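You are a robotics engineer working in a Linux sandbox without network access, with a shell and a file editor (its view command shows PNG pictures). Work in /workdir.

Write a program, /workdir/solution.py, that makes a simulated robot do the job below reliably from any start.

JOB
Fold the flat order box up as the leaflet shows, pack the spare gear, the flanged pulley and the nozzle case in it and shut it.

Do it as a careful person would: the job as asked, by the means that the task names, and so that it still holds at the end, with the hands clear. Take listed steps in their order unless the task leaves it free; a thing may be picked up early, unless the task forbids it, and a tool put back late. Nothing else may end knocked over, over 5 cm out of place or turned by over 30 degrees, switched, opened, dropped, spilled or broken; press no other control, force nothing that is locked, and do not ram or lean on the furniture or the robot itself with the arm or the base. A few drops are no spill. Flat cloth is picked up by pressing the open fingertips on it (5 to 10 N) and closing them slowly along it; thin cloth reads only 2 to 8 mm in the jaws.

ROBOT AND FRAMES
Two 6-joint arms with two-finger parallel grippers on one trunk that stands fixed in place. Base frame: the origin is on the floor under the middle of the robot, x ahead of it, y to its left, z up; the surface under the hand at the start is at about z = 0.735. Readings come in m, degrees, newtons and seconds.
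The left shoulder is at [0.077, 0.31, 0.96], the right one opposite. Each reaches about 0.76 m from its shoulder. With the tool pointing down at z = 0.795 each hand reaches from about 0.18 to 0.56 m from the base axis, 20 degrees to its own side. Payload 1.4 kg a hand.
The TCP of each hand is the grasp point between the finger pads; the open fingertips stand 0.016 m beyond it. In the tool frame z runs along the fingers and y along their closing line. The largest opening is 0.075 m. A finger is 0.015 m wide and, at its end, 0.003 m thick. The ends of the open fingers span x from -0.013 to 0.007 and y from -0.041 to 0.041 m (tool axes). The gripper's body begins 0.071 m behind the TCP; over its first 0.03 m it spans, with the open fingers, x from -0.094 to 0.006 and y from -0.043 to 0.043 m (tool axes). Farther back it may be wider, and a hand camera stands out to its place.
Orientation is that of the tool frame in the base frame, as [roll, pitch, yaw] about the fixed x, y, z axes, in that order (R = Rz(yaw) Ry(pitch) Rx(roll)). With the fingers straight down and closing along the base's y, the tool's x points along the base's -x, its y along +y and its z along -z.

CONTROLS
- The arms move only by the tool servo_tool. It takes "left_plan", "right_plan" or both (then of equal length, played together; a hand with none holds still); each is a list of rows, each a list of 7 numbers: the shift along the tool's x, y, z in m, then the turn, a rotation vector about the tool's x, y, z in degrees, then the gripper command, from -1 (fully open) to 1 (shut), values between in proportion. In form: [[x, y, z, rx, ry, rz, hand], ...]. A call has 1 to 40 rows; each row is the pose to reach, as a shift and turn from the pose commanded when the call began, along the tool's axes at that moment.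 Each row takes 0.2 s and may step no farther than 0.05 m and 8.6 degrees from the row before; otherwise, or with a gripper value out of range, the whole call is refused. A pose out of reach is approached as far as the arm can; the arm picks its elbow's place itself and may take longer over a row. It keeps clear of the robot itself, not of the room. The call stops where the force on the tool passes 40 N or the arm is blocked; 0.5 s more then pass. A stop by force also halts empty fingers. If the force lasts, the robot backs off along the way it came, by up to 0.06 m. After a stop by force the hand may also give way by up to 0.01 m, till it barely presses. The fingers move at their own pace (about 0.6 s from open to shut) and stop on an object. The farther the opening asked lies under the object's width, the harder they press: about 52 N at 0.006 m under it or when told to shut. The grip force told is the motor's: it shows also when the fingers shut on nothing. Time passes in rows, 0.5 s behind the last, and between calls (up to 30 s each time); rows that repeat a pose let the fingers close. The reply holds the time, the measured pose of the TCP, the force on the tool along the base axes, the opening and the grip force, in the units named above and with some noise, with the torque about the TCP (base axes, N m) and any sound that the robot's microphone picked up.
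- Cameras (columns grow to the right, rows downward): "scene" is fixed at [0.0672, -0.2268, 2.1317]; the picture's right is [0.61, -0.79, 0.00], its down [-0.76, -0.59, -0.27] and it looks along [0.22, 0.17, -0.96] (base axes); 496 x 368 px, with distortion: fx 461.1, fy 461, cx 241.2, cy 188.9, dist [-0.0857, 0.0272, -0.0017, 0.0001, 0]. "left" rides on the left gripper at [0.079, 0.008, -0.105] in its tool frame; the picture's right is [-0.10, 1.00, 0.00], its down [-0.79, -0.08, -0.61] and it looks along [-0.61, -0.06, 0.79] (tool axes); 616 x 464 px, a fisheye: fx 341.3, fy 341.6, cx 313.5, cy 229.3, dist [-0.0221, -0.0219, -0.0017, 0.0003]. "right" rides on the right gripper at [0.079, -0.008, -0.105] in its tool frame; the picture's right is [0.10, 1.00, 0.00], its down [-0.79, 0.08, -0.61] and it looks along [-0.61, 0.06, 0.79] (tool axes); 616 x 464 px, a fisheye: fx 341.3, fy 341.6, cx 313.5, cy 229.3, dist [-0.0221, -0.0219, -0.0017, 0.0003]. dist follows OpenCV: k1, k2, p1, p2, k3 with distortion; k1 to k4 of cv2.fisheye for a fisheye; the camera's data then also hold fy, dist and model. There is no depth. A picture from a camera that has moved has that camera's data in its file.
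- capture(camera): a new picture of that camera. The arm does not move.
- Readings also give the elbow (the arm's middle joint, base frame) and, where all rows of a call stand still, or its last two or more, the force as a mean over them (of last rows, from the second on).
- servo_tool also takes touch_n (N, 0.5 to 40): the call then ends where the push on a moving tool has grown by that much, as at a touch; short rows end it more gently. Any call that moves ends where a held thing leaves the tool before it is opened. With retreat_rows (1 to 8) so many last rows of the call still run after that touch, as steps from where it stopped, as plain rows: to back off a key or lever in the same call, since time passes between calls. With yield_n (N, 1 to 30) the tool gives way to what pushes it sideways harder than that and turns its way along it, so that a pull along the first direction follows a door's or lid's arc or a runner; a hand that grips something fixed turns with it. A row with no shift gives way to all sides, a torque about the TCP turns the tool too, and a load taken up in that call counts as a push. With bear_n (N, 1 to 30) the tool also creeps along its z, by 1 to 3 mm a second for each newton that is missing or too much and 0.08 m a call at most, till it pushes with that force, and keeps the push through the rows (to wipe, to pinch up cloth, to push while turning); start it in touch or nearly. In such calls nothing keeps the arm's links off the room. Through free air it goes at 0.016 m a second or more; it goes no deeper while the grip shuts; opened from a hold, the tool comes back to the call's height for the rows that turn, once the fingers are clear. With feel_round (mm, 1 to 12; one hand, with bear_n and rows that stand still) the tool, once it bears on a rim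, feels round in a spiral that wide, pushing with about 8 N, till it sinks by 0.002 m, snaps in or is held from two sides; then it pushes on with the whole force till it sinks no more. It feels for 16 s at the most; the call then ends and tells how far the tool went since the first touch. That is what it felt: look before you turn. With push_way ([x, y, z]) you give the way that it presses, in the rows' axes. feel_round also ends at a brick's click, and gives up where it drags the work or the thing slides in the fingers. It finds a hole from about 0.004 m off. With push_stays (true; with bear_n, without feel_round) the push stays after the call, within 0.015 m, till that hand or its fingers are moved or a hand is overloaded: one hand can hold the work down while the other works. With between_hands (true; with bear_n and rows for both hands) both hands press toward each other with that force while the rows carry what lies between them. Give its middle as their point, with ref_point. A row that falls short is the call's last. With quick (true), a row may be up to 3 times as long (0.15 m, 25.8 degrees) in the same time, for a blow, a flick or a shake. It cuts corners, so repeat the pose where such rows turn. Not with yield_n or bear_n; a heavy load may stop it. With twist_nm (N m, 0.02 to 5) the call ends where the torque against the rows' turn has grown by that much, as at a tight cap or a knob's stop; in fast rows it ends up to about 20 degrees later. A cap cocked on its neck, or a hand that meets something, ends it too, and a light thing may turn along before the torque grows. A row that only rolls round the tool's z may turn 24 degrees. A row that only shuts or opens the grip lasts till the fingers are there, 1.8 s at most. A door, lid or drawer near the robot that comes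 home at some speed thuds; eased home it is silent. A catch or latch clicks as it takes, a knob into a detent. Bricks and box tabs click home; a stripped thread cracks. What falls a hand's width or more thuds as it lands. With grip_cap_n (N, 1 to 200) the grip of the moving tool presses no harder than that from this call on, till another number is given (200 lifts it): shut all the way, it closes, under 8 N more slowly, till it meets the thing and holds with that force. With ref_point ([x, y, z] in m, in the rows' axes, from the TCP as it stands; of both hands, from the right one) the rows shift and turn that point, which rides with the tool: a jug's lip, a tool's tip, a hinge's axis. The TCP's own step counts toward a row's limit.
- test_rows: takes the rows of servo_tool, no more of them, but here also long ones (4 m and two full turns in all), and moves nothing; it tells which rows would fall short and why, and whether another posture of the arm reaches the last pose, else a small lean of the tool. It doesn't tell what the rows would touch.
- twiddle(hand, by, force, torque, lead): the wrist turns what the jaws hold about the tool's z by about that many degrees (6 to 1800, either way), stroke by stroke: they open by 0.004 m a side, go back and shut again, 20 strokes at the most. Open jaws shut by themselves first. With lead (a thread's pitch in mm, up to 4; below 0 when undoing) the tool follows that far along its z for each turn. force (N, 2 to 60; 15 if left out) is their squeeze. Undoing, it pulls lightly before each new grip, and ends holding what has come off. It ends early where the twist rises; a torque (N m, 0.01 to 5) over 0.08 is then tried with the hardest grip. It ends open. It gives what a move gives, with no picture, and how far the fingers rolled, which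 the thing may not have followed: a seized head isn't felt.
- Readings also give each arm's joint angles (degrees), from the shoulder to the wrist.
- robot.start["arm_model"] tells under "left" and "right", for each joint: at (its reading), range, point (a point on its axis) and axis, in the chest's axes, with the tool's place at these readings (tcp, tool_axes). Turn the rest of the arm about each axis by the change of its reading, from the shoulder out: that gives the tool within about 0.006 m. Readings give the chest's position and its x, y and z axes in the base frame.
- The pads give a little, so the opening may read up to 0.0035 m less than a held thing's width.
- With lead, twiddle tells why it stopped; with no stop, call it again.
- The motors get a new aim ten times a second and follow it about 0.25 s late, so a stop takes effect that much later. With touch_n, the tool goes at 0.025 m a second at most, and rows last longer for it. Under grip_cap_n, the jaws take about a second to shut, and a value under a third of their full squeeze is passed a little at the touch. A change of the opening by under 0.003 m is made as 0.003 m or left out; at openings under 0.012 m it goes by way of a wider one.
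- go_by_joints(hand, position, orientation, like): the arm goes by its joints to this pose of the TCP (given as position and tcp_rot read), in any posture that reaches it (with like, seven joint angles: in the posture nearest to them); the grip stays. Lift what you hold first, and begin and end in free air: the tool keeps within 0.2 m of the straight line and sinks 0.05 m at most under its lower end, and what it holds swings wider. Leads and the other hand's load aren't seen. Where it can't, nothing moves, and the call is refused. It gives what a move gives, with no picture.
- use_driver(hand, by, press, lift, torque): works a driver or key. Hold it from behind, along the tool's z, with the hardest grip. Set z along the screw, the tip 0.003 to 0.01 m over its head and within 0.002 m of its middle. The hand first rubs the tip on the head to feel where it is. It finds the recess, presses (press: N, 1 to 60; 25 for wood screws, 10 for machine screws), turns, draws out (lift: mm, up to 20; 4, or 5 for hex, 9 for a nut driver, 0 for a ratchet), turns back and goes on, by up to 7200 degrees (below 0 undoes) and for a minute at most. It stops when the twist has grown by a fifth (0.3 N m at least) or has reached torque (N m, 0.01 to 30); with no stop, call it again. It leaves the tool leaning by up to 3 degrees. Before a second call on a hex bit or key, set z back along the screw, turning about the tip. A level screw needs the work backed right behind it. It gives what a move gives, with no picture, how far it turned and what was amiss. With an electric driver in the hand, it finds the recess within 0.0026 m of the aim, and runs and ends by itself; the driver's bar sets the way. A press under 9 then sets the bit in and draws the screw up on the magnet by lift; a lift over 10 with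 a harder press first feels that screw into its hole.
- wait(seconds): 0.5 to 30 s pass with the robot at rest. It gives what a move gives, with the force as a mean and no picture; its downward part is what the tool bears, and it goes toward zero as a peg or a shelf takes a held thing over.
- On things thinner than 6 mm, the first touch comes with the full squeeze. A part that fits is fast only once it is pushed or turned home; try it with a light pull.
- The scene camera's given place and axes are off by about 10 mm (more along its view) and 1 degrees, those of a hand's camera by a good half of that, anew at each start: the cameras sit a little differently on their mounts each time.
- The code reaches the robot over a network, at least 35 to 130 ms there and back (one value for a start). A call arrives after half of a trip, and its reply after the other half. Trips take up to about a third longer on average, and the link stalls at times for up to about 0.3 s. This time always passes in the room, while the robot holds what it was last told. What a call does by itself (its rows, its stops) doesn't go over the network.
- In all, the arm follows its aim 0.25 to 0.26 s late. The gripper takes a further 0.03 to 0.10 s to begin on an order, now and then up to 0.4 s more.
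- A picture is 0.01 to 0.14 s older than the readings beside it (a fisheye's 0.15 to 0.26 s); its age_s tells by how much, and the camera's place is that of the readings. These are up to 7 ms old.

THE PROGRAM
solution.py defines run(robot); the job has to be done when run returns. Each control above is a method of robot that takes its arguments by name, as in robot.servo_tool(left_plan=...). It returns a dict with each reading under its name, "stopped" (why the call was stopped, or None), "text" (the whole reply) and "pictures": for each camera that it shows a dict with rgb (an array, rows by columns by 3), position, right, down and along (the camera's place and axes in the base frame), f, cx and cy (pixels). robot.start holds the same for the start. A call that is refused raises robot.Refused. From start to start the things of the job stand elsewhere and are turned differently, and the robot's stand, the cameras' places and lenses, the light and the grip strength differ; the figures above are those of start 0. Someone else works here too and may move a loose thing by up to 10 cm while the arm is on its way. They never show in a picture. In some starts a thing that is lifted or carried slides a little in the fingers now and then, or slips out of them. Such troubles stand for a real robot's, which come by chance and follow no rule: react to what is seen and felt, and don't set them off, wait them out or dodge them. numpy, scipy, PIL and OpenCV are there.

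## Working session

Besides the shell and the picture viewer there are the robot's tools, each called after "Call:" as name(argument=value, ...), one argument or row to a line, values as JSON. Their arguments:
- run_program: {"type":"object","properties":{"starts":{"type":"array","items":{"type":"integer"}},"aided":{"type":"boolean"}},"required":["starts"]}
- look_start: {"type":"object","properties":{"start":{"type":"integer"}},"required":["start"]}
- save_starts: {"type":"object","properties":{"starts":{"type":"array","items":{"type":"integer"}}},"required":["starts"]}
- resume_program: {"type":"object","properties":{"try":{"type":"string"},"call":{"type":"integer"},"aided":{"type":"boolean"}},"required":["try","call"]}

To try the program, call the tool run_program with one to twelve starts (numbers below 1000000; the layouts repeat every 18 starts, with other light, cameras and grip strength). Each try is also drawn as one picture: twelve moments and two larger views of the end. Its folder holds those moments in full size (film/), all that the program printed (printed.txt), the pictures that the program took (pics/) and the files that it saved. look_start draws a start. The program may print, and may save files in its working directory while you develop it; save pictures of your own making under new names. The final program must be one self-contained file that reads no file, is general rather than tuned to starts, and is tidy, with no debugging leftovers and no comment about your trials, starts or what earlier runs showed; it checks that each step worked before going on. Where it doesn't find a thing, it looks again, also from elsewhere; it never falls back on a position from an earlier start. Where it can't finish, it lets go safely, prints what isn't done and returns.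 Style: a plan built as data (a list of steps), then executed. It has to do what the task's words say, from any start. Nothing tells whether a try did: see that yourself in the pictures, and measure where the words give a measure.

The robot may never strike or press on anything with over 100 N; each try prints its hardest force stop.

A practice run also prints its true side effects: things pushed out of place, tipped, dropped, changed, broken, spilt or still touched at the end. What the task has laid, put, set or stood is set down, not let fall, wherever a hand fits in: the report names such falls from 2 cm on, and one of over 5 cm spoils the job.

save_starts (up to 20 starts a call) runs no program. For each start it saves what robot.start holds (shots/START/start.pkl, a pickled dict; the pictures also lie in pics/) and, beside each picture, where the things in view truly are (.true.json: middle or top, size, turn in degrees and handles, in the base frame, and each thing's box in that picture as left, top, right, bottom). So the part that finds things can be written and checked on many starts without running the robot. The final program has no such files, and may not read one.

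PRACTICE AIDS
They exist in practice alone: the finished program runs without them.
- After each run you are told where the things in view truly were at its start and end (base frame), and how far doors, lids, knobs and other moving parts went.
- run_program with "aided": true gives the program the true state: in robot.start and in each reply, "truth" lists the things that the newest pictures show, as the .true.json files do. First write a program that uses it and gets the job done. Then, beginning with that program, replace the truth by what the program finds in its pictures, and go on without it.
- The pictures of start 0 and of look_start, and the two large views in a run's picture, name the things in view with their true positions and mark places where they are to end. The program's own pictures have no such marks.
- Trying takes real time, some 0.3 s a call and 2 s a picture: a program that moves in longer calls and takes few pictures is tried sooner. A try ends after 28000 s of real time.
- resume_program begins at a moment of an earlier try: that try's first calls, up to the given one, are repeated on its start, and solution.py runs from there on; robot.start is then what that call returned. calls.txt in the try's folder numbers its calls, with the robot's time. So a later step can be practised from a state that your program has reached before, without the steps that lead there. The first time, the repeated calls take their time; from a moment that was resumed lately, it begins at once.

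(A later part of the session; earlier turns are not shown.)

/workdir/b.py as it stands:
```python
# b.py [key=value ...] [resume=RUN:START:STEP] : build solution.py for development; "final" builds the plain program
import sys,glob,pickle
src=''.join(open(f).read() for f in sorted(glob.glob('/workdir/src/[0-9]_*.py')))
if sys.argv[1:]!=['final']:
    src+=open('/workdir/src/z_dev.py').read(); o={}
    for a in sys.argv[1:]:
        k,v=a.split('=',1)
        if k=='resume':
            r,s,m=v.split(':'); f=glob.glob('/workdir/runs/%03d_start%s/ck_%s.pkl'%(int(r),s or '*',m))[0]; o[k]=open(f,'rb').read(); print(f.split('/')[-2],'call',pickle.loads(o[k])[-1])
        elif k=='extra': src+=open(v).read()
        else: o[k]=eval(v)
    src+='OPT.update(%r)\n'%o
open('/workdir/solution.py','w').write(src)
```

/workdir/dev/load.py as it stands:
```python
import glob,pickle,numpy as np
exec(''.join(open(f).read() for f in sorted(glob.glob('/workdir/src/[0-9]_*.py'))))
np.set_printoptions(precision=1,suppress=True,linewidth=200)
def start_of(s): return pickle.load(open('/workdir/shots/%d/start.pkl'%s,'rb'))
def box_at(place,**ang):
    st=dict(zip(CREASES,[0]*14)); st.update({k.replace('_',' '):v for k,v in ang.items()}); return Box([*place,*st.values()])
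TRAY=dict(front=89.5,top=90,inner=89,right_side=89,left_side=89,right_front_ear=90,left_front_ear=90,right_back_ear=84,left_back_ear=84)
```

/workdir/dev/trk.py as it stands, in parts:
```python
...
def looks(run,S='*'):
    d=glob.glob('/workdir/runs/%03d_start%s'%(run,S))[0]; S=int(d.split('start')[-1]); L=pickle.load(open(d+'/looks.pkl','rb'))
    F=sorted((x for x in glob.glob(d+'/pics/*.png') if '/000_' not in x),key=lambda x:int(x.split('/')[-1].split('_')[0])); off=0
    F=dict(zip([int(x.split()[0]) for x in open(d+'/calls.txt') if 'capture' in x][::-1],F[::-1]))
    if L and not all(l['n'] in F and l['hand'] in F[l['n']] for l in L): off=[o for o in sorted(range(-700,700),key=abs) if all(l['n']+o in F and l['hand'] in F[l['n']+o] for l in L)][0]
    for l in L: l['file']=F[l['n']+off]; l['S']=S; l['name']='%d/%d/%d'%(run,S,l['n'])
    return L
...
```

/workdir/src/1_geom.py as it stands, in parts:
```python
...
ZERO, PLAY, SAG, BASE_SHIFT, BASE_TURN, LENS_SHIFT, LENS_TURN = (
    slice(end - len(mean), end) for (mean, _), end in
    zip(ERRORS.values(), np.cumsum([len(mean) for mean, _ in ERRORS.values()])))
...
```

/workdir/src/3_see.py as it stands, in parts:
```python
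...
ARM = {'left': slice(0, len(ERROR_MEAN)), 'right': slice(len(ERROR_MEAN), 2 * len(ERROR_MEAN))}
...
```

Call:
run_program(
  starts=[24,25,26,27,28,29],
  aided=true,
)

```text
start 24: the program ran to its end; ended at 1021 s after 430 calls; force stops 0; side effects: none; picture: runs/095_start24/film.png
truly, at the start (base frame, m): flat order box middle [0.477, -0.163, 0.736], turned 147.0 degrees; spare gear middle [0.418, 0.145, 0.754], turned -83.0 degrees; flat order box inside top [0.476, -0.164, 0.738], turned 147.0 degrees; flanged pulley middle [0.5, 0.155, 0.754], turned -83.0 degrees; nozzle case middle [0.583, 0.165, 0.754], turned -79.0 degrees; order board middle [0.495, 0.154, 0.74], turned -83.0 degrees; flat order box right back ear middle [0.326, -0.185, 0.736], turned to 0.0 degrees (shut 90.0, open 0.0); flat order box right side middle [0.379, -0.1, 0.736], turned to 0.0 degrees (shut 90.0, open 0.0); flat order box right front ear middle [0.435, -0.014, 0.736], turned to -0.0 degrees (shut 90.0, open 0.0); flat order box right lid wing middle [0.281, -0.274, 0.736], turned to 0.0 degrees (shut 90.0, open 0.0); flat order box back wall middle [0.423, -0.248, 0.736], turned to -0.0 degrees (shut 90.0, open 0.0); flat order box lid middle [0.371, -0.328, 0.736], turned to 0.0 degrees (shut 90.0, open 0.0); flat order box front wall middle [0.531, -0.078, 0.736], turned to -0.0 degrees (shut 90.0, open 0.0); flat order box inner wall middle [0.56, -0.032, 0.736], turned to 0.0 degrees (shut 90.0, open 0.0); flat order box wall top middle [0.546, -0.055, 0.736], turned to -0.0 degrees (shut 90.0, open 0.0); flat order box lid flap middle [0.322, -0.405, 0.736], turned to 0.0 degrees (shut 90.0, open 0.0)
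truly, at the end (base frame, m): flat order box inside top [0.391, -0.095, 0.738], turned 173.0 degrees; order board middle [0.495, 0.154, 0.74], turned -83.0 degrees; flat order box wall top middle [0.4, -0.02, 0.785], turned to 89.1 degrees (shut 90.0, open 0.0); flat order box front wall middle [0.401, -0.017, 0.761], turned to 89.4 degrees (shut 90.0, open 0.0); flat order box right back ear middle [0.318, -0.158, 0.761], turned to 89.5 degrees (shut 90.0, open 0.0); flat order box inner wall middle [0.4, -0.024, 0.761], turned to 90.0 degrees (shut 90.0, open 0.0); flat order box back wall middle [0.381, -0.17, 0.761], turned to 87.5 degrees (shut 90.0, open 0.0); flat order box lid flap middle [0.399, -0.028, 0.761], turned to 85.6 degrees (shut 90.0, open 0.0); flat order box right side middle [0.3, -0.082, 0.761], turned to 89.5 degrees (shut 90.0, open 0.0); flat order box right lid wing middle [0.303, -0.087, 0.764], turned to 88.1 degrees (shut 90.0, open 0.0); flat order box lid middle [0.39, -0.1, 0.782], turned to 94.1 degrees (shut 90.0, open 0.0); flat order box left lid wing middle [0.476, -0.108, 0.764], turned to 93.2 degrees (shut 90.0, open 0.0)
truly, parts that move: flat order box right back ear turns from 90 (shut) to 0 (open) degrees: 0 at the start, -43.8 to 159 on the way, 89.5 at the end; flat order box right side turns from 90 (shut) to 0 (open) degrees: 0 at the start, 0 to 153.1 on the way, 89.5 at the end; flat order box right front ear turns from 90 (shut) to 0 (open) degrees: -0 at the start, -43.4 to 156.6 on the way, 89.6 at the end; flat order box right lid wing turns from 90 (shut) to 0 (open) degrees: 0 at the start, 0 to 172 on the way, 88.1 at the end; flat order box back wall turns from 90 (shut) to 0 (open) degrees: -0 at the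 start, -0.3 to 88.9 on the way, 87.5 at the end; flat order box lid turns from 90 (shut) to 0 (open) degrees: 0 at the start, -0.3 to 94.1 on the way, 94.1 at the end; flat order box front wall turns from 90 (shut) to 0 (open) degrees: -0 at the start, -7.4 to 90.5 on the way, 89.4 at the end; flat order box inner wall turns from 90 (shut) to 0 (open) degrees: 0 at the start, -1.3 to 110.8 on the way, 90 at the end

start 25: the program ran to its end; ended at 847 s after 366 calls; force stops 0; side effects: none; picture: runs/095_start25/film.png
truly, at the start (base frame, m): flat order box middle [0.505, -0.191, 0.736], turned 164.0 degrees; spare gear middle [0.437, 0.154, 0.754], turned -96.0 degrees; flat order box inside top [0.505, -0.193, 0.738], turned 164.0 degrees; flanged pulley middle [0.52, 0.145, 0.754], turned -96.0 degrees; nozzle case middle [0.602, 0.135, 0.754], turned -92.0 degrees; flat order box right side middle [0.394, -0.16, 0.736], turned to 0.0 degrees (shut 90.0, open 0.0); flat order box right back ear middle [0.367, -0.256, 0.736], turned to 0.0 degrees (shut 90.0, open 0.0); flat order box right front ear middle [0.423, -0.061, 0.736], turned to -0.0 degrees (shut 90.0, open 0.0); flat order box back wall middle [0.478, -0.288, 0.736], turned to -0.0 degrees (shut 90.0, open 0.0); flat order box right lid wing middle [0.349, -0.354, 0.736], turned to 0.0 degrees (shut 90.0, open 0.0); flat order box front wall middle [0.533, -0.095, 0.736], turned to -0.0 degrees (shut 90.0, open 0.0); flat order box wall top middle [0.541, -0.068, 0.736], turned to -0.0 degrees (shut 90.0, open 0.0); flat order box lid middle [0.451, -0.38, 0.736], turned to 0.0 degrees (shut 90.0, open 0.0); flat order box inner wall middle [0.548, -0.042,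 0.736], turned to 0.0 degrees (shut 90.0, open 0.0); flat order box left side middle [0.617, -0.223, 0.736], turned to 0.0 degrees (shut 90.0, open 0.0); flat order box left back ear middle [0.589, -0.32, 0.736], turned to 0.0 degrees (shut 90.0, open 0.0)
truly, at the end (base frame, m): flat order box middle [0.448, -0.124, 0.736], turned 133.0 degrees; spare gear middle [0.437, 0.154, 0.754], turned -96.0 degrees; flat order box inside top [0.447, -0.125, 0.738], turned 133.0 degrees; flanged pulley middle [0.52, 0.145, 0.754], turned -96.0 degrees; nozzle case middle [0.602, 0.135, 0.754], turned -92.0 degrees; flat order box lid flap middle [0.294, -0.266, 0.893], turned to -4.7 degrees (shut 90.0, open 0.0); flat order box left lid wing middle [0.401, -0.31, 0.82], turned to 0.2 degrees (shut 90.0, open 0.0); flat order box lid middle [0.331, -0.231, 0.818], turned to 30.3 degrees (shut 90.0, open 0.0); order board middle [0.515, 0.145, 0.74], turned -96.0 degrees; flat order box right lid wing middle [0.279, -0.155, 0.83], turned to 76.0 degrees (shut 90.0, open 0.0); flat order box left back ear middle [0.436, -0.223, 0.761], turned to 84.3 degrees (shut 90.0, open 0.0); flat order box back wall middle [0.376, -0.19, 0.747], turned to 26.5 degrees (shut 90.0, open 0.0); flat order box right back ear middle [0.348, -0.128, 0.761], turned to 83.4 degrees (shut 90.0, open 0.0); flat order box right front ear middle [0.46, -0.028, 0.761], turned to 89.6 degrees (shut 90.0, open 0.0); flat order box right side middle [0.386, -0.056, 0.761], turned to 89.6 degrees (shut 90.0, open 0.0); flat order box left side middle [0.51, -0.191, 0.761], turned to 89.7 degrees (shut 90.0, open 0.0)
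truly, parts that move: flat order box right side turns from 90 (shut) to 0 (open) degrees: 0 at the start, 0 to 153.1 on the way, 89.6 at the end; flat order box right back ear turns from 90 (shut) to 0 (open) degrees: 0 at the start, -43.3 to 158.5 on the way, 83.4 at the end; flat order box right front ear turns from 90 (shut) to 0 (open) degrees: -0 at the start, -42.9 to 157 on the way, 89.6 at the end; flat order box back wall turns from 90 (shut) to 0 (open) degrees: -0 at the start, -0.4 to 72.1 on the way, 26.5 at the end; flat order box right lid wing turns from 90 (shut) to 0 (open) degrees: 0 at the start, -0.7 to 144.7 on the way, 76 at the end; flat order box front wall turns from 90 (shut) to 0 (open) degrees: -0 at the start, -6.7 to 91.1 on the way, 89.4 at the end; flat order box wall top turns from 90 (shut) to 0 (open) degrees: -0 at the start, -0.2 to 98.4 on the way, 92.5 at the end; flat order box lid turns from 90 (shut) to 0 (open) degrees: 0 at the start, -0.4 to 79.2 on the way, 30.3 at the end

start 26: the program ran to its end; ended at 933 s after 402 calls; force stops 0; side effects: none; picture: runs/095_start26/film.png
truly, at the start (base frame, m): flat order box middle [0.46, -0.178, 0.736], turned -176.0 degrees; spare gear middle [0.404, 0.126, 0.754], turned -80.0 degrees; flat order box inside top [0.46, -0.18, 0.738], turned -176.0 degrees; flanged pulley middle [0.486, 0.141, 0.754], turned -80.0 degrees; nozzle case middle [0.567, 0.155, 0.754], turned -76.0 degrees; flat order box right side middle [0.345, -0.187, 0.736], turned to 0.0 degrees (shut 90.0, open 0.0); flat order box right back ear middle [0.352, -0.286, 0.736], turned to 0.0 degrees (shut 90.0, open 0.0); flat order box back wall middle [0.467, -0.279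, 0.736], turned to -0.0 degrees (shut 90.0, open 0.0); flat order box right front ear middle [0.338, -0.084, 0.736], turned to -0.0 degrees (shut 90.0, open 0.0); flat order box front wall middle [0.453, -0.078, 0.736], turned to -0.0 degrees (shut 90.0, open 0.0); flat order box right lid wing middle [0.369, -0.385, 0.736], turned to 0.0 degrees (shut 90.0, open 0.0); flat order box lid middle [0.474, -0.374, 0.736], turned to 0.0 degrees (shut 90.0, open 0.0); flat order box wall top middle [0.451, -0.051, 0.736], turned to -0.0 degrees (shut 90.0, open 0.0); flat order box left side middle [0.576, -0.17, 0.736], turned to 0.0 degrees (shut 90.0, open 0.0); flat order box inner wall middle [0.449, -0.024, 0.736], turned to 0.0 degrees (shut 90.0, open 0.0); flat order box left back ear middle [0.583, -0.27, 0.736], turned to 0.0 degrees (shut 90.0, open 0.0)
truly, at the end (base frame, m): flat order box inside top [0.393, -0.094, 0.738], turned 174.0 degrees; order board middle [0.481, 0.14, 0.74], turned -80.0 degrees; flat order box wall top middle [0.4, -0.019, 0.785], turned to 89.6 degrees (shut 90.0, open 0.0); flat order box right back ear middle [0.322, -0.159, 0.761], turned to 89.5 degrees (shut 90.0, open 0.0); flat order box front wall middle [0.401, -0.016, 0.761], turned to 89.4 degrees (shut 90.0, open 0.0); flat order box back wall middle [0.386, -0.17, 0.761], turned to 87.5 degrees (shut 90.0, open 0.0); flat order box inner wall middle [0.4, -0.023, 0.761], turned to 89.5 degrees (shut 90.0, open 0.0); flat order box lid flap middle [0.4, -0.027, 0.759], turned to 85.0 degrees (shut 90.0, open 0.0); flat order box right side middle [0.302, -0.083, 0.761], turned to 89.6 degrees (shut 90.0, open 0.0); flat order box lid middle [0.392, -0.099, 0.782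], turned to 94.7 degrees (shut 90.0, open 0.0); flat order box right lid wing middle [0.307, -0.089, 0.763], turned to 94.1 degrees (shut 90.0, open 0.0); flat order box left lid wing middle [0.478, -0.105, 0.763], turned to 93.5 degrees (shut 90.0, open 0.0); flat order box left side middle [0.484, -0.101, 0.761], turned to 89.6 degrees (shut 90.0, open 0.0)
truly, parts that move: flat order box right side turns from 90 (shut) to 0 (open) degrees: 0 at the start, 0 to 147.7 on the way, 89.6 at the end; flat order box right back ear turns from 90 (shut) to 0 (open) degrees: 0 at the start, -23.9 to 158.6 on the way, 89.5 at the end; flat order box back wall turns from 90 (shut) to 0 (open) degrees: -0 at the start, -0.4 to 89.6 on the way, 87.5 at the end; flat order box right front ear turns from 90 (shut) to 0 (open) degrees: -0 at the start, -23.7 to 157.3 on the way, 89.6 at the end; flat order box front wall turns from 90 (shut) to 0 (open) degrees: -0 at the start, -8.3 to 91.3 on the way, 89.4 at the end; flat order box right lid wing turns from 90 (shut) to 0 (open) degrees: 0 at the start, 0 to 172 on the way, 94.1 at the end; flat order box lid turns from 90 (shut) to 0 (open) degrees: 0 at the start, -0.4 to 94.8 on the way, 94.7 at the end; flat order box wall top turns from 90 (shut) to 0 (open) degrees: -0 at the start, -0.2 to 98.4 on the way, 89.6 at the end

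start 27: the program ran to its end; ended at 525 s after 223 calls; force stops 0; side effects: none; picture: runs/095_start27/film.png
truly, at the start (base frame, m): flat order box middle [0.451, -0.17, 0.736], turned 173.0 degrees; spare gear middle [0.403, 0.182, 0.754], turned -109.0 degrees; flat order box inside top [0.451, -0.172, 0.738], turned 173.0 degrees; flanged pulley middle [0.481, 0.155, 0.754], turned -109.0 degrees; nozzle case middle [0.56, 0.128, 0.754], turned -105.0 degrees; flat order box right side middle [0.336, -0.157, 0.736], turned to 0.0 degrees (shut 90.0, open 0.0); flat order box right front ear middle [0.348, -0.055, 0.736], turned to -0.0 degrees (shut 90.0, open 0.0); flat order box right back ear middle [0.325, -0.256, 0.736], turned to 0.0 degrees (shut 90.0, open 0.0); flat order box front wall middle [0.463, -0.07, 0.736], turned to -0.0 degrees (shut 90.0, open 0.0); flat order box wall top middle [0.466, -0.043, 0.736], turned to -0.0 degrees (shut 90.0, open 0.0); flat order box inner wall middle [0.469, -0.016, 0.736], turned to 0.0 degrees (shut 90.0, open 0.0); flat order box back wall middle [0.439, -0.27, 0.736], turned to -0.0 degrees (shut 90.0, open 0.0); flat order box right lid wing middle [0.323, -0.356, 0.736], turned to 0.0 degrees (shut 90.0, open 0.0); flat order box left side middle [0.566, -0.184, 0.736], turned to 0.0 degrees (shut 90.0, open 0.0); flat order box lid middle [0.428, -0.365, 0.736], turned to 0.0 degrees (shut 90.0, open 0.0); flat order box left front ear middle [0.578, -0.082, 0.736], turned to -0.0 degrees (shut 90.0, open 0.0)
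truly, at the end (base frame, m): flat order box middle [0.408, -0.148, 0.737], turned -166.0 degrees; spare gear middle [0.403, 0.182, 0.754], turned -109.0 degrees; flat order box inside top [0.408, -0.149, 0.738], turned -166.0 degrees; flanged pulley middle [0.481, 0.155, 0.754], turned -109.0 degrees; nozzle case middle [0.56, 0.128, 0.754], turned -105.0 degrees; flat order box right lid wing middle [0.353, -0.366, 0.737], turned to 0.0 degrees (shut 90.0, open 0.0); order board middle [0.477, 0.157, 0.74], turned -109.0 degrees; flat order box right back ear middle [0.362, -0.238, 0.761], turned to 82.5 degrees (shut 90.0, open 0.0); flat order box lid flap middle [0.476, -0.427, 0.737], turned to 0.0 degrees (shut 90.0, open 0.0); flat order box lid middle [0.454, -0.338, 0.736], turned to 0.0 degrees (shut 90.0, open 0.0); flat order box back wall middle [0.432, -0.246, 0.736], turned to -0.0 degrees (shut 90.0, open 0.0); flat order box right side middle [0.318, -0.169, 0.761], turned to 87.9 degrees (shut 90.0, open 0.0); flat order box inner wall middle [0.371, 0.003, 0.738], turned to 1.3 degrees (shut 90.0, open 0.0); flat order box wall top middle [0.378, -0.023, 0.737], turned to 1.3 degrees (shut 90.0, open 0.0); flat order box left back ear middle [0.49, -0.206, 0.762], turned to 83.6 degrees (shut 90.0, open 0.0); flat order box left lid wing middle [0.557, -0.316, 0.737], turned to 0.1 degrees (shut 90.0, open 0.0)
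truly, parts that move: flat order box right side turns from 90 (shut) to 0 (open) degrees: 0 at the start, 0 to 152.8 on the way, 87.9 at the end; flat order box right front ear turns from 90 (shut) to 0 (open) degrees: -0 at the start, -41.7 to 157.2 on the way, 80.7 at the end; flat order box right back ear turns from 90 (shut) to 0 (open) degrees: 0 at the start, -42.1 to 158.7 on the way, 82.5 at the end; flat order box front wall turns from 90 (shut) to 0 (open) degrees: -0 at the start, -9.1 to 0.6 on the way, -0 at the end; flat order box wall top turns from 90 (shut) to 0 (open) degrees: -0 at the start, -0.2 to 1.9 on the way, 1.3 at the end; flat order box inner wall turns from 90 (shut) to 0 (open) degrees: 0 at the start, -0.1 to 4 on the way, 1.3 at the end; flat order box back wall turns from 90 (shut) to 0 (open) degrees: -0 at the start, -0.9 to 2.5 on the way, -0 at the end; flat order box right lid wing turns from 90 (shut) to 0 (open) degrees: 0 at the start, 0 to 0 on the way, 0 at the end

start 28: the program ran to its end; ended at 1040 s after 458 calls; force stops 0; side effects: none; picture: runs/095_start28/film.png
truly, at the start (base frame, m): flat order box middle [0.48, -0.173, 0.736], turned 167.0 degrees; spare gear middle [0.41, 0.168, 0.754], turned -86.0 degrees; flat order box inside top [0.48, -0.174, 0.738], turned 167.0 degrees; flanged pulley middle [0.492, 0.174, 0.754], turned -86.0 degrees; nozzle case middle [0.575, 0.18, 0.754], turned -82.0 degrees; flat order box right side middle [0.367, -0.148, 0.736], turned to 0.0 degrees (shut 90.0, open 0.0); flat order box right front ear middle [0.39, -0.048, 0.736], turned to -0.0 degrees (shut 90.0, open 0.0); flat order box right back ear middle [0.346, -0.246, 0.736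], turned to 0.0 degrees (shut 90.0, open 0.0); flat order box front wall middle [0.502, -0.074, 0.736], turned to -0.0 degrees (shut 90.0, open 0.0); flat order box wall top middle [0.508, -0.048, 0.736], turned to -0.0 degrees (shut 90.0, open 0.0); flat order box back wall middle [0.458, -0.271, 0.736], turned to -0.0 degrees (shut 90.0, open 0.0); flat order box inner wall middle [0.514, -0.021, 0.736], turned to 0.0 degrees (shut 90.0, open 0.0); flat order box right lid wing middle [0.334, -0.345, 0.736], turned to 0.0 degrees (shut 90.0, open 0.0); flat order box lid middle [0.438, -0.364, 0.736], turned to 0.0 degrees (shut 90.0, open 0.0); flat order box left side middle [0.593, -0.198, 0.736], turned to 0.0 degrees (shut 90.0, open 0.0); flat order box left front ear middle [0.615, -0.098, 0.736], turned to -0.0 degrees (shut 90.0, open 0.0)
truly, at the end (base frame, m): flat order box inside top [0.399, -0.098, 0.738], turned 174.0 degrees; order board middle [0.487, 0.174, 0.74], turned -86.0 degrees; flat order box wall top middle [0.408, -0.023, 0.785], turned to 89.8 degrees (shut 90.0, open 0.0); flat order box right back ear middle [0.327, -0.162, 0.761], turned to 89.5 degrees (shut 90.0, open 0.0); flat order box front wall middle [0.408, -0.02, 0.761], turned to 89.4 degrees (shut 90.0, open 0.0); flat order box back wall middle [0.391, -0.174, 0.761], turned to 87.5 degrees (shut 90.0, open 0.0); flat order box inner wall middle [0.407, -0.027, 0.761], turned to 89.4 degrees (shut 90.0, open 0.0); flat order box lid flap middle [0.407, -0.032, 0.76], turned to 85.2 degrees (shut 90.0, open 0.0); flat order box right side middle [0.308, -0.086, 0.761], turned to 89.6 degrees (shut 90.0, open 0.0); flat order box lid middle [0.398, -0.103, 0.782],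 turned to 94.5 degrees (shut 90.0, open 0.0); flat order box right lid wing middle [0.312, -0.091, 0.764], turned to 88.8 degrees (shut 90.0, open 0.0); flat order box left lid wing middle [0.485, -0.111, 0.764], turned to 89.8 degrees (shut 90.0, open 0.0)
truly, parts that move: flat order box right side turns from 90 (shut) to 0 (open) degrees: 0 at the start, 0 to 153.2 on the way, 89.6 at the end; flat order box right front ear turns from 90 (shut) to 0 (open) degrees: -0 at the start, -42.8 to 157 on the way, 89.6 at the end; flat order box right back ear turns from 90 (shut) to 0 (open) degrees: 0 at the start, -43.2 to 158.9 on the way, 89.5 at the end; flat order box front wall turns from 90 (shut) to 0 (open) degrees: -0 at the start, -7.2 to 90.5 on the way, 89.4 at the end; flat order box wall top turns from 90 (shut) to 0 (open) degrees: -0 at the start, -0.2 to 98.4 on the way, 89.8 at the end; flat order box back wall turns from 90 (shut) to 0 (open) degrees: -0 at the start, -0.5 to 89.5 on the way, 87.5 at the end; flat order box inner wall turns from 90 (shut) to 0 (open) degrees: 0 at the start, -0.5 to 110.7 on the way, 89.4 at the end; flat order box right lid wing turns from 90 (shut) to 0 (open) degrees: 0 at the start, -0.2 to 172 on the way, 88.8 at the end

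start 29: the program ran to its end; ended at 885 s after 374 calls; force stops 0; side effects: none; picture: runs/095_start29/film.png
truly, at the start (base frame, m): flat order box middle [0.47, -0.181, 0.736], turned 169.0 degrees; spare gear middle [0.398, 0.122, 0.754], turned -77.0 degrees; flat order box inside top [0.47, -0.182, 0.738], turned 169.0 degrees; flanged pulley middle [0.479, 0.14, 0.754], turned -77.0 degrees; nozzle case middle [0.56, 0.158, 0.754], turned -73.0 degrees; flat order box right side middle [0.356, -0.159, 0.736], turned to 0.0 degrees (shut 90.0, open 0.0); flat order box right front ear middle [0.375, -0.059, 0.736], turned to -0.0 degrees (shut 90.0, open 0.0); flat order box right back ear middle [0.338, -0.258, 0.736], turned to 0.0 degrees (shut 90.0, open 0.0); flat order box front wall middle [0.489, -0.082, 0.736], turned to -0.0 degrees (shut 90.0, open 0.0); flat order box back wall middle [0.452, -0.28, 0.736], turned to -0.0 degrees (shut 90.0, open 0.0); flat order box wall top middle [0.494, -0.055, 0.736], turned to -0.0 degrees (shut 90.0, open 0.0); flat order box inner wall middle [0.499, -0.028, 0.736], turned to 0.0 degrees (shut 90.0, open 0.0); flat order box right lid wing middle [0.33, -0.357, 0.736], turned to 0.0 degrees (shut 90.0, open 0.0); flat order box left side middle [0.584, -0.202, 0.736], turned to 0.0 degrees (shut 90.0, open 0.0); flat order box lid middle [0.434, -0.373, 0.736], turned to 0.0 degrees (shut 90.0, open 0.0); flat order box left front ear middle [0.603, -0.101, 0.736], turned to -0.0 degrees (shut 90.0, open 0.0)
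truly, at the end (base frame, m): flat order box middle [0.459, -0.122, 0.736], turned 133.0 degrees; spare gear middle [0.398, 0.122, 0.754], turned -77.0 degrees; flat order box inside top [0.458, -0.123, 0.738], turned 133.0 degrees; flanged pulley middle [0.479, 0.14, 0.754], turned -77.0 degrees; nozzle case middle [0.56, 0.158, 0.754], turned -73.0 degrees; flat order box lid flap middle [0.322, -0.25, 0.908], turned to -0.0 degrees (shut 90.0, open 0.0); flat order box left lid wing middle [0.422, -0.301, 0.829], turned to 0.0 degrees (shut 90.0, open 0.0); flat order box lid middle [0.351, -0.223, 0.826], turned to 33.5 degrees (shut 90.0, open 0.0); order board middle [0.474, 0.139, 0.74], turned -77.0 degrees; flat order box right lid wing middle [0.3, -0.147, 0.837], turned to 78.9 degrees (shut 90.0, open 0.0); flat order box left back ear middle [0.448, -0.221, 0.761], turned to 84.5 degrees (shut 90.0, open 0.0); flat order box back wall middle [0.388, -0.188, 0.749], turned to 31.2 degrees (shut 90.0, open 0.0); flat order box right front ear middle [0.469, -0.026, 0.761], turned to 89.6 degrees (shut 90.0, open 0.0); flat order box right side middle [0.396, -0.055, 0.761], turned to 89.3 degrees (shut 90.0, open 0.0); flat order box right back ear middle [0.359, -0.127, 0.761], turned to 83.9 degrees (shut 90.0, open 0.0); flat order box left side middle [0.522, -0.189, 0.761], turned to 89.7 degrees (shut 90.0, open 0.0)
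truly, parts that move: flat order box right side turns from 90 (shut) to 0 (open) degrees: 0 at the start, 0 to 149.4 on the way, 89.3 at the end; flat order box right front ear turns from 90 (shut) to 0 (open) degrees: -0 at the start, -28.5 to 157.2 on the way, 89.6 at the end; flat order box right back ear turns from 90 (shut) to 0 (open) degrees: 0 at the start, -28.7 to 159 on the way, 83.9 at the end; flat order box front wall turns from 90 (shut) to 0 (open) degrees: -0 at the start, -7.8 to 91.1 on the way, 89.4 at the end; flat order box back wall turns from 90 (shut) to 0 (open) degrees: -0 at the start, -0.5 to 83.2 on the way, 31.2 at the end; flat order box wall top turns from 90 (shut) to 0 (open) degrees: -0 at the start, -0.2 to 98.4 on the way, 90.4 at the end; flat order box inner wall turns from 90 (shut) to 0 (open) degrees: 0 at the start, -0.5 to 110.2 on the way, 88.8 at the end; flat order box right lid wing turns from 90 (shut) to 0 (open) degrees: 0 at the start, -0.1 to 150.7 on the way, 78.9 at the end
```

```bash
cd /workdir; python3 lg.py 95 | cut -c1-1500; python3 lg.py 95 27 9; python3 lg.py 95 29 16 | head -20
```

```text
24: [] [1] rs20, rs35, [2] rs33, ls14, ls30, [3] rs83, rs44, ls88 lfe-13 lbe-15, [4] lfe-12, rs83 rfe-10 rbe-11, rs89 rfe-22 rbe-23, [5] rfe81, [6] rbe82, [7] lbe80, lbe84, [8] lfe80, [9] t0, t5, t7, t11, [10] t60, [11] f42 t45, [12] f90 t81 i94, [13] t85 i92 rfe89, [14] rfe89 lfe89, b32 l34 fl1, [15] rfe89 lfe89, rfe89 rw77 lfe89, !r284:fl+7 [16] rfe89 lfe89, !r286:fl+7 rfe89 lfe88 lw78, [17] rfe89 lfe89, rfe89 lfe89 lw93, [18] rfe89 lfe89, <RECOVER ['a move fell short'] @449,-122,134 b=25 l=31 rbe=82 rw=95> rfe89 rw93 lfe88, rfe89 rw93 lfe88, [19] rfe89 rw93 lfe88, rfe89 rw93 lfe88, b32 l34 fl51, [20] rfe89 lfe88, rfe89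 lfe88, rfe89 lfe88, [21] rfe89 lfe88, rfe89 lfe88, rfe89 lfe88, [22] rfe89 lfe88, rfe89 lfe88, i91 rfe89 lfe88, [23] i96 fl51 rfe91, !l379:i+7 rfe91 lfe88, b44 l33 rfe84, !r388:fl-7lfe+8 [24] rfe92 lfe97, !l391:fl-7lfe+8 rfe92 lfe97, !r394:lfe+8 l64 rfe92 lfe97, !l399:lfe+8 l64 fl74 rfe92, !l408:lfe+8 b87 l88 fl88, !l420:lfe+9 [25] fl87 rfe92 lfe98, !l423:lfe+8 b91 l90 rfe92, !l429:lfe+8 <LEFT []>
25: [] [1] rs20, rs34, [2] rs34, ls21, ls34, [3] rs84, rs45, ls89 lfe-16 lbe-17, [4] rs84 rfe-10 rbe-11, rs88 rfe-22 rbe-22, [5] ?l136.77 rfe82, [6] rbe82, [7] lbe80, lbe85, [8] lfe79, [9] t4, t8, t10, [10] t63, [11] f43 t44, [12] f89 t81 i90, !l250:i-7 [13] t83 i88 rfe89, !l254:i-9 [14] rfe89 lfe89, b28 l33 fl1, [15] lfe89, <RECOVER ['a move fell short'] l=30 fl=-5 rw=76> rw78 lfe89, rw78 lfe89, [16] <RECOVER ['a move fell short']> rw78 lfe89 lw-0, rw78 lfe89 lw-0, <RECOVER ['a move fell short']> rw78 lfe81 lw-1, !r312:l+7 rw78 lfe89 lw-1, !r312:l+7 <RECOVER ['a move fell short']> rfe89 rw78 lfe88, !r323:l+7 rfe89 rw78 lfe88, !r323:l+7 <RECOVER ['a move fell short']> rfe89 rw78 lfe88, !r334:t-7l+7 rfe89 rw78 lfe88, !r334:t-7l+7 <RECOVER ['a move fell short']> rfe89 rw78 lfe88, !r345:t-8i+7l+7 rfe89 rw78 lfe88, !r345:t-8i+7l+7 <RECOVER ['a move fell short']> t84 rfe89 rw78, !r356:t-9i+8l+7 t84 rfe81 rw78, !r356:t-9i+8l+7 <LEFT ['fold the left wing in']>
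26: [] [1] rs22, rs36, [2] rs34, ls13, ls26, ls39, [3] rs88, !l93:rs+10 rs45, ls87 lfe-11 lbe-12, [4] rs85 rfe-13 rbe-12, [5] rfe82, [6] rbe82, [7] lbe81, lbe84, [8] lfe80, [9] t5, t9, [10] t60, [11] f38 t49, [12] f90 t82 i95, [13] t83 i94 rfe88, [14] rfe88 lfe89, b32 l32 fl1, [15] rfe88 lfe89, l27 rfe88 rw75, [16] rfe88 lfe89, rfe88 lfe89 lw81, [17] rfe88 lfe89, rfe88 lfe89 lw94, [18] rfe88 lfe89, b24 rfe96 rw97, [19] lfe89, b33 l32 fl51, [20] lfe89, lfe89, !l307:rfe+7 lfe89, !l313:rfe+7 [21] lfe89, !l318:rfe+7 lfe89, !l323:rfe+7 lfe89, !l330:rfe+7 [22] i92 lfe89, !l337:rfe+7 i97 lfe92, !l342:i+8rfe+8 fl51 lfe92, !l349:i+7rfe+9 [23] fl51 lfe92, !l351:i+7rfe+7 lfe92, !r354:rfe+7 b42 l33 lfe97, !r360:rfe+7lfe+7 [24] !l363:rfe+7lfe+7 !r366:rfe+7lfe+7 l60, !l371:rfe+7 l61 fl74 lfe97, !l381:rfe+7 b88 l85 fl87, !l392:i+7 [25] fl85, !l395:rfe+7lfe+7 l93, !l401:rfe+7lfe+7 <LEFT []>
27: [] [1] rs22, rs36, [2] rs36, ls19, ls34, [3] rs79, rs43, ls86 lfe-12 lbe-12, [4] rs83 rfe-10 rbe-11, rs91 rfe-21 rbe-21, [5] rfe81, [6] rbe83, [7] lbe80, lbe83, [8] lfe79, [9] t-1, t-1, t2, t2, <LEFT ['start the inner wall']>
28: [] [1] rs13, rs28, rs37, [2] rs40, ls8, ls26, ls38, [3] rs81, rs40, ls88 lfe-12 lbe-12, [4] rs83 rfe-11 rbe-12, rs89 rfe-17 rbe-22, [5] rfe-21, rfe81, [6] rbe82, [7] ls86 lbe80, lbe83, [8] lfe79, [9] t4, t8, [10] t59, [11] f39 t48, [12] f89 t83 i95, [13] t85 i93 rfe89, [14] rfe89 lfe89, b32 l34 fl3, [15] rfe98 lfe89, !r287:rfe+9 l30 rw76 lfe89, !r292:rfe+8 [16] lfe89, !r294:rfe+7 l28 lfe89 lw82, !r299:rfe+7 [17] lfe89, !r301:rfe+7 lfe90 lw90, !r305:rfe+7 [18] lfe89, !r308:rfe+7 rw85 lfe89, !r312:rfe+7 lfe89, !r314:rfe+7 b23 rw90 lfe89, !r318:rfe+7 [19] lfe89, !r322:rfe+7 b28 l36 fl53, [20] lfe89, lfe89, lfe89, [21] lfe89, lfe89, !l357:rfe+7 i91 lfe89, !l363:rfe+7 [22] i90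 lfe89, !l368:rfe+7 <RECOVER ['the left hand cannot reach [0.575, 0.206, 0.783]']> i90 fl56 lfe90, i91 lfe81, !l384:lfe-9 !l389:lfe-7 [23] b33 l48, !r407:b-11l+14 b37 l45, !r409:l+10fl-7 b45 l38, [24] !l418:lfe-7 !r421:lfe-7 l63, l63 fl71, b87 l88 fl87, [25] fl86, !l451:lfe-9 l94, !l457:lfe-9 <LEFT []>
29: [] [1] rs13, rs29, rs40, [2] rs40, ls3, ls20, ls35, [3] rs80, rs41, ls87 lfe-12 lbe-13, [4] rs80 rfe-13 rbe-6, !r137:rfe-7 !r139:rfe-7 rs89 rfe-14 rbe-13, [5] rs85 rfe82, [6] rbe82, [7] lbe80, lbe83, [8] lfe79, [9] t5, t9, [10] rs86, t59, [11] f40 t45, [12] f89 t82 i97, [13] t85 i95 rfe89, [14] rfe89 lfe89, b36 l34 fl1, [15] rfe89 lfe89, <RECOVER ['a move fell short'] b=32 l=34 rw=79> b31 rfe89 rw78, rfe89 rw78 lfe89, [16] <RECOVER ['a move fell short']> rfe89 rw78 lfe89, rfe89 rw78 lfe89, <RECOVER ['a move fell short']> rfe89 rw78 lfe89, rfe89 rw78 lfe89, <RECOVER ['a move fell short']> rfe89 rw78 lfe89, rfe89 rw78 lfe89, <RECOVER ['a move fell short']> rfe89 rw78 lfe88, rfe89 rw78 lfe88, <RECOVER ['a move fell short']> rfe89 rw78 lfe88, rfe89 rw78 lfe88, <RECOVER ['a move fell short']> rfe89 rw78 lfe88, rfe89 rw78 lfe88, <LEFT ['fold the left wing in']>
09 start the inner wall (call 173, 419s)
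r177 n134 .95 | E 1,-1,-1
r185 n160 .92 t~-1 | @409,-153,194 | E 1,-1,-1
r187 n131 .94 | E 1,-1,-1
r196 n162 .86 t~-1 | E 0,-1,-1
r198 n133 .91 | E 0,0,-1
r205 n161 .89 t~2 | @408,-150,194 | E 1,0,-1
r207 n135 .93 | E 1,0,-1
r215 n161 .89 t~2 | @408,-148,194 | E 1,0,-1
LEFT ['start the inner wall']

16 fold the left wing in (call 298, 719s)
!! left hand out of reach, approached as far as the arm can: row 13 (row 13: the arm would meet the other arm; short by 0.02 m and 2.0 degrees)
RECOVER ['a move fell short']
r309 n147 .91 rfe~89(4) rw~78(16) lfe~89(5) lw~2 | E -8,-5,0
r309 n147 .92 rfe~89(4) rw~78(16) lfe~89(5) lw~2 | E -8,-4,0
!! left hand out of reach, approached as far as the arm can: row 13 (row 13: the arm would meet the other arm; short by 0.013 m and 2.0 degrees)
RECOVER ['a move fell short']
!! left hand out of reach, approached as far as the arm can: row 1 (row 1: the arm would meet the other arm; short by 0.004 m and 0.0 degrees)
r320 n150 .93 rfe~89(4) rw~78(16) lfe~89(5) lw~3 | E -8,-5,-1
r320 n149 .93 rfe~89(4) rw~78(16) lfe~89(5) lw~3 | E -8,-4,-1
!! left hand out of reach, approached as far as the arm can: row 13 (row 13: the arm would meet the other arm; short by 0.015 m and 2.0 degrees)
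RECOVER ['a move fell short']
r331 n147 .93 rfe~89(5) rw~78(16) lfe~89(5) lw~2 | E -8,-4,-1
r331 n147 .93 rfe~89(5) rw~78(16) lfe~89(5) lw~2 | E -8,-4,-1
!! left hand out of reach, approached as far as the arm can: row 13 (row 13: the arm would meet the other arm; short by 0.016 m and 2.0 degrees)
RECOVER ['a move fell short']
r342 n148 .95 rfe~89(5) rw~78(16) lfe~88(5) lw~2 | E -8,-4,0 i+3
r342 n148 .95 rfe~89(5) rw~78(16) lfe~88(5) lw~2 | E -8,-4,0 i+3
!! left hand out of reach, approached as far as the arm can: row 13 (row 13: the arm would meet the other arm; short by 0.02 m and 2.0 degrees)
RECOVER ['a move fell short']
```

```bash
cd /workdir && grep -h -B3 -m1 'short by' runs/095_start2[459]/log.txt | cut -c1-200; python3 lg.py 95 28 22:23 | cut -c1-170; python3 b.py verbose=1 stop=10 halt=1 resume=95:27:09
```

```text
  r297 n124 .97 rfe~89(6) lfe~89(7) lw~93 | @445,-121,131 fl=-4 lw=94  | E 2,1,1 b-3 l+4
18 set the right wing (call 297, 723s) 
  r299 n85 .84 rfe~89(6) lfe~89(7) |  | E 2,1,1 
   !! right hand out of reach, approached as far as the arm can: row 14 (row 14: the arm would meet the other arm; short by 0.003 m and 1.0 degrees)
--
  r273 n136 .89 b~28 l~33 fl~1(3) lfe~89(4) | @414,-156,195 i=87 b=28 l=46  | E -3,1,0 i+3 b-3 l+4
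15 fold the right wing in (call 273, 634s) 
  r276 n85 .83 lfe~89(5) | @449,-124,133 l=34  | E 1,1,0 i+3
   !! right hand out of reach, approached as far as the arm can: row 8 (row 8: the arm would meet the robot's body; short by 0.007 m and 3.0 degrees)
--
  r281 n162 .93 b~36 l~34 fl~1 rfe~89(4) lfe~89(4) | @413,-151,196 b=34 l=46 rbe=84  | E -10,-5,-1 
15 fold the right wing in (call 281, 670s) 
  r284 n77 .89 rfe~89(4) lfe~89(5) | @460,-121,134 l=36  | E -8,-3,-1 
   !! right hand out of reach, approached as far as the arm can: row 16 (row 16: the arm would meet the robot's body; short by 0.003 m and 2.0 degrees)
22 pack the nozzle case (call 363, 862s)
part e case None 575,181,746,98,0
part e case 575,194,746,8 575,181,746,98,0
l368 n17 .93 i~90(4) lfe~89(8) | E 2,2,0 rfe+7
part e case 575,183,746,99 575,181,746,98,0
RECOVER ['the left hand cannot reach [0.575, 0.206, 0.783]']
r378 n149 .94 i~90(3) fl~56 lfe~90(8) | E 0,0,1 rfe+5
r378 n150 .93 i~91(3) lfe~81(3) | E 1,1,0 rfe+5
part e case 578,181,746,97 575,181,746,98,0
l384 n0 .0 | E 1,1,0 rfe+5 lfe-9
part e case 575,181,746,98 575,181,746,98,0
l389 n122 .81 | E 0,0,0 rfe+5 lfe-7
l396 n131 .92 | E 0,1,1 rfe+5 lfe-6
part e case 402,-75,746,176 402,-81,738,175,0
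23 stand the back wall up (call 396, 923s)
l398 n160 .95 | E 0,1,0 rfe+4 lfe-6
r401 n47 .86 | @399,-102,174 l=34 | E -1,2,0 l+4 rfe+3 lfe-6
r407 n119 .83 b~33 l~48 | b=42 l=37 fl=58 rbe=85 lbe=90 | E 0,2,0 b-11 l+14 fl-5 rfe+4 lfe-6
r409 n61 .90 b~37 l~45 | E 0,0,0 b-6 l+10 fl-7 rfe+3 lfe-6
r415 n131 .84 b~45 l~38 | b=45 | E -1,1,0 fl-6 rfe+4 lfe-6
095_start27 call 173
```

Call:
resume_program(
  try="095_start27",
  call=173,
  aided=true,
)

```text
start 27: the program ran to its end; ended at 514 s after 48 calls; force stops 0; side effects: none; picture: runs/096_start27/film.png
truly, at the start (base frame, m): flat order box middle [0.451, -0.17, 0.736], turned 173.0 degrees; spare gear middle [0.403, 0.182, 0.754], turned -109.0 degrees; flat order box inside top [0.451, -0.172, 0.738], turned 173.0 degrees; flanged pulley middle [0.481, 0.155, 0.754], turned -109.0 degrees; nozzle case middle [0.56, 0.128, 0.754], turned -105.0 degrees; flat order box right side middle [0.336, -0.157, 0.736], turned to 0.0 degrees (shut 90.0, open 0.0); flat order box right front ear middle [0.348, -0.055, 0.736], turned to -0.0 degrees (shut 90.0, open 0.0); flat order box right back ear middle [0.325, -0.256, 0.736], turned to 0.0 degrees (shut 90.0, open 0.0); flat order box front wall middle [0.463, -0.07, 0.736], turned to -0.0 degrees (shut 90.0, open 0.0); flat order box wall top middle [0.466, -0.043, 0.736], turned to -0.0 degrees (shut 90.0, open 0.0); flat order box inner wall middle [0.469, -0.016, 0.736], turned to 0.0 degrees (shut 90.0, open 0.0); flat order box back wall middle [0.439, -0.27, 0.736], turned to -0.0 degrees (shut 90.0, open 0.0); flat order box right lid wing middle [0.323, -0.356, 0.736], turned to 0.0 degrees (shut 90.0, open 0.0); flat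 order box left side middle [0.566, -0.184, 0.736], turned to 0.0 degrees (shut 90.0, open 0.0); flat order box lid middle [0.428, -0.365, 0.736], turned to 0.0 degrees (shut 90.0, open 0.0); flat order box left front ear middle [0.578, -0.082, 0.736], turned to -0.0 degrees (shut 90.0, open 0.0)
truly, at the end (base frame, m): flat order box middle [0.408, -0.151, 0.737], turned -166.0 degrees; spare gear middle [0.403, 0.182, 0.754], turned -109.0 degrees; flat order box inside top [0.408, -0.152, 0.738], turned -166.0 degrees; flanged pulley middle [0.481, 0.155, 0.754], turned -109.0 degrees; nozzle case middle [0.56, 0.128, 0.754], turned -105.0 degrees; flat order box wall top middle [0.377, -0.027, 0.737], turned to 10.9 degrees (shut 90.0, open 0.0); flat order box front wall middle [0.384, -0.053, 0.737], turned to 0.0 degrees (shut 90.0, open 0.0); flat order box inner wall middle [0.371, -0.001, 0.743], turned to 1.9 degrees (shut 90.0, open 0.0); flat order box right front ear middle [0.328, -0.091, 0.762], turned to 80.7 degrees (shut 90.0, open 0.0); flat order box left front ear middle [0.452, -0.058, 0.763], turned to 77.6 degrees (shut 90.0, open 0.0); flat order box right side middle [0.318, -0.173, 0.761], turned to 87.9 degrees (shut 90.0, open 0.0); flat order box left side middle [0.499, -0.128, 0.761], turned to 85.6 degrees (shut 90.0, open 0.0); flat order box left back ear middle [0.491, -0.209, 0.762], turned to 83.6 degrees (shut 90.0, open 0.0); flat order box right back ear middle [0.363, -0.241, 0.761], turned to 82.4 degrees (shut 90.0, open 0.0); flat order box back wall middle [0.432, -0.249, 0.737], turned to -0.0 degrees (shut 90.0, open 0.0); order board middle [0.477, 0.157, 0.74], turned -109.0 degrees
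truly, parts that move: flat order box right side turns from 90 (shut) to 0 (open) degrees: 0 at the start, 0 to 152.8 on the way, 87.9 at the end; flat order box right front ear turns from 90 (shut) to 0 (open) degrees: -0 at the start, -41.7 to 157.2 on the way, 80.7 at the end; flat order box right back ear turns from 90 (shut) to 0 (open) degrees: 0 at the start, -42.1 to 158.7 on the way, 82.4 at the end; flat order box front wall turns from 90 (shut) to 0 (open) degrees: -0 at the start, -9.1 to 0.6 on the way, 0 at the end; flat order box wall top turns from 90 (shut) to 0 (open) degrees: -0 at the start, -0.2 to 29.5 on the way, 10.9 at the end; flat order box inner wall turns from 90 (shut) to 0 (open) degrees: 0 at the start, -0.6 to 15 on the way, 1.9 at the end; flat order box back wall turns from 90 (shut) to 0 (open) degrees: -0 at the start, -0.9 to 2.5 on the way, -0 at the end; flat order box right lid wing turns from 90 (shut) to 0 (open) degrees: 0 at the start, 0 to 0 on the way, 0 at the end
```

```bash
cd /workdir && python3 lg.py 96 27 9 | cut -c1-200 | head -32
```

```text
09 start the inner wall (call 176, 420s)
l 70,-162,55 e -1,2,1 F 0,-2,2 R 0,0,-2 w0
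l -26,-442,185 e 0,0,0 F 0,0,2 R -2,0,-1 w75
# right 25 -18,0,1
r 18,-150,18 e 0,2,-3 F 0,0,-2 R -1,-1,1 w75
r180 n135 .92 | E 1,-1,-1
r 20,-149,6 e -2,1,-1 F 0,0,0 R -3,-2,0 w75
r 19,-149,6 e -1,0,0 F 0,0,0 R -4,-4,2 w75
r 16,-149,6 e 2,0,0 F 0,0,-1 R -1,0,0 w75
r 13,-152,6 e 5,3,-5 F 0,0,-26 R 0,0,26 w75
r 13,-150,6 e 5,5,-5 F -1,0,-22 R -1,0,23 w68
r 13,-141,24 e 5,2,-3 F 0,5,-14 R 1,6,14 w58 @409,-153,194
r 19,-143,68 e -1,-1,2 F 0,0,0 R -3,-3,0 w75 @409,-155,194
r 1,-115,77 e -1,0,2 F 0,0,2 R -1,0,1 w75
r189 n160 .87 t~0 | E 2,0,-1
# right 25 -18,0,1
r 18,-150,16 e 0,1,0 F 0,0,-1 R -1,-1,1 w75
r191 n132 .90 | E 1,1,0
r 19,-149,5 e -1,0,1 F 0,0,-2 R 2,1,0 w75
r 18,-151,6 e 0,2,-5 F 0,0,-26 R 1,0,26 w75
r 16,-148,6 e 2,3,-5 F -1,0,-23 R 0,2,23 w70 @408,-153,194
r 16,-139,24 e 2,0,-4 F 0,4,-14 R -2,4,16 w60
r 20,-144,69 e -2,0,1 F 0,0,0 R -3,-2,0 w73
r 2,-115,78 e -2,0,1 F 0,0,0 R -3,-1,1 w73
r198 n157 .88 t~-0 | E 2,-1,-1
# right 25 -18,0,1
r 18,-150,16 e 0,1,-1 F 0,0,-2 R 0,0,1 w73
r200 n134 .91 | E 2,0,0
r 17,-149,7 e 1,0,-1 F 0,0,-3 R 0,-1,1 w73
r 19,-148,5 e -1,-1,1 F 0,0,-3 R 1,0,0 w73
r 18,-149,5 e 0,0,1 F 0,0,-1 R 1,0,0 w73
r 15,-152,5 e 3,3,-4 F 0,0,-26 R 2,0,26 w73
```

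Call:
save_starts(
  starts=[24,25,26,27,28,29],
)

```text
shots/24: start.pkl, pics/000_scene.true.json, pics/000_right.true.json, pics/000_left.true.json
shots/25: start.pkl, pics/000_scene.true.json, pics/000_right.true.json, pics/000_left.true.json
shots/26: start.pkl, pics/000_scene.true.json, pics/000_right.true.json, pics/000_left.true.json
shots/27: start.pkl, pics/000_scene.true.json, pics/000_right.true.json, pics/000_left.true.json
shots/28: start.pkl, pics/000_scene.true.json, pics/000_right.true.json, pics/000_left.true.json
shots/29: start.pkl, pics/000_scene.true.json, pics/000_right.true.json, pics/000_left.true.json
```

```bash
cd /workdir; python3 lg.py 96 27 9 | cut -c1-200 | sed -n '33,70p'; ls runs | tail -3; tail -c 200 solution.py | cut -c1-100
```

```text
r 13,-149,6 e 5,4,-5 F 0,0,-22 R 1,2,22 w64 @408,-150,194
r 13,-143,24 e 5,4,-4 F 0,5,-13 R 0,7,14 w59 t=30 i=15
r 19,-144,69 e -1,0,1 F 0,0,-1 R -3,-3,0 w74 t=8 i=-1
r 2,-116,78 e -2,0,1 F 0,1,2 R -2,-1,1 w74
r209 n158 .86 t~6 | E 1,-1,0
# right 25 -18,0,1
r 18,-151,22 e 0,3,0 F 0,0,-3 R 2,2,2 w74
r211 n137 .93 | E 1,-1,0
r 19,-150,5 e -1,2,0 F 0,0,-3 R -1,-2,2 w74
r 18,-150,5 e 0,1,0 F 0,0,-2 R 2,2,0 w74
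r 19,-148,4 e -1,0,2 F 0,0,-1 R 2,2,-1 w74
r 19,-151,6 e -1,2,-5 F 0,0,-26 R -1,0,26 w74
r 18,-148,6 e 0,4,-5 F -1,1,-23 R 1,1,23 w67
r 18,-142,24 e 0,4,-4 F -1,5,-14 R -1,5,15 w59 t=11 i=2
r 21,-142,65 e -3,-2,5 F 0,0,1 R -4,-3,-1 w75
r 2,-115,78 e -2,-1,1 F 0,0,1 R -4,-2,0 w75
r220 n158 .87 t~10 | E 1,-1,-1
095_start28
095_start29
096_start27
\x1b3?\x15\xef$\x11\x05\xe0a?\x0b4{\x02\x8eVP\xbf,8\x97n&Oo\xbf\xc1V\xae\xb0\xc4\x11w\xbf\xf4\xc71H\
```

```bash
cd /workdir && cat > /tmp/t8.py <<'E'
exec(open('/workdir/dev/trk.py').read())
import re
for run,S in [(89,20),(89,21),(89,23),(95,24),(95,25),(95,26),(95,27),(95,28),(95,29)]:
    L=[l for l in looks(run,S) if l['step']==9]; l=L[-1]; e=l['after'][ARM['right']]
    c=np.sqrt(np.diag(l['cov']))[ARM['right']]
    print(S,len(L)//2,'lens shift',e[LENS_SHIFT],'sd',c[LENS_SHIFT],'zero',e[ZERO],'base',e[BASE_SHIFT])
E
python3 /tmp/t8.py
```

```text
20 2 lens shift [-3.7  2.   5. ] sd [0.2 0.6 0.5] zero [-0.4 -0.5  0.5  0.  -2.   2.3] base [ 1.7 -0.4 -0. ]
21 2 lens shift [-6.1  3.  11.7] sd [0.2 0.6 0.5] zero [-0.4 -0.3  0.9  1.   1.9 -3.7] base [ 3.6  4.6 -1.1]
23 4 lens shift [3.1 2.  0.6] sd [0.2 0.7 0.5] zero [-0.3 -0.5  0.7  2.6  0.  -2.7] base [ 0.9  1.5 -3.8]
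24 4 lens shift [-4.8  1.5  8.3] sd [0.2 0.6 0.4] zero [ 0.2 -0.6  0.3 -1.3  0.2 -2.4] base [ 0.3  1.7 -1.7]Traceback (most recent call last):
  File "/tmp/t8.py", line 4, in <module>
    L=[l for l in looks(run,S) if l['step']==9]; l=L[-1]; e=l['after'][ARM['right']]
                  ~~~~~^^^^^^^
  File "<string>", line 16, in looks
IndexError: list index out of range
```

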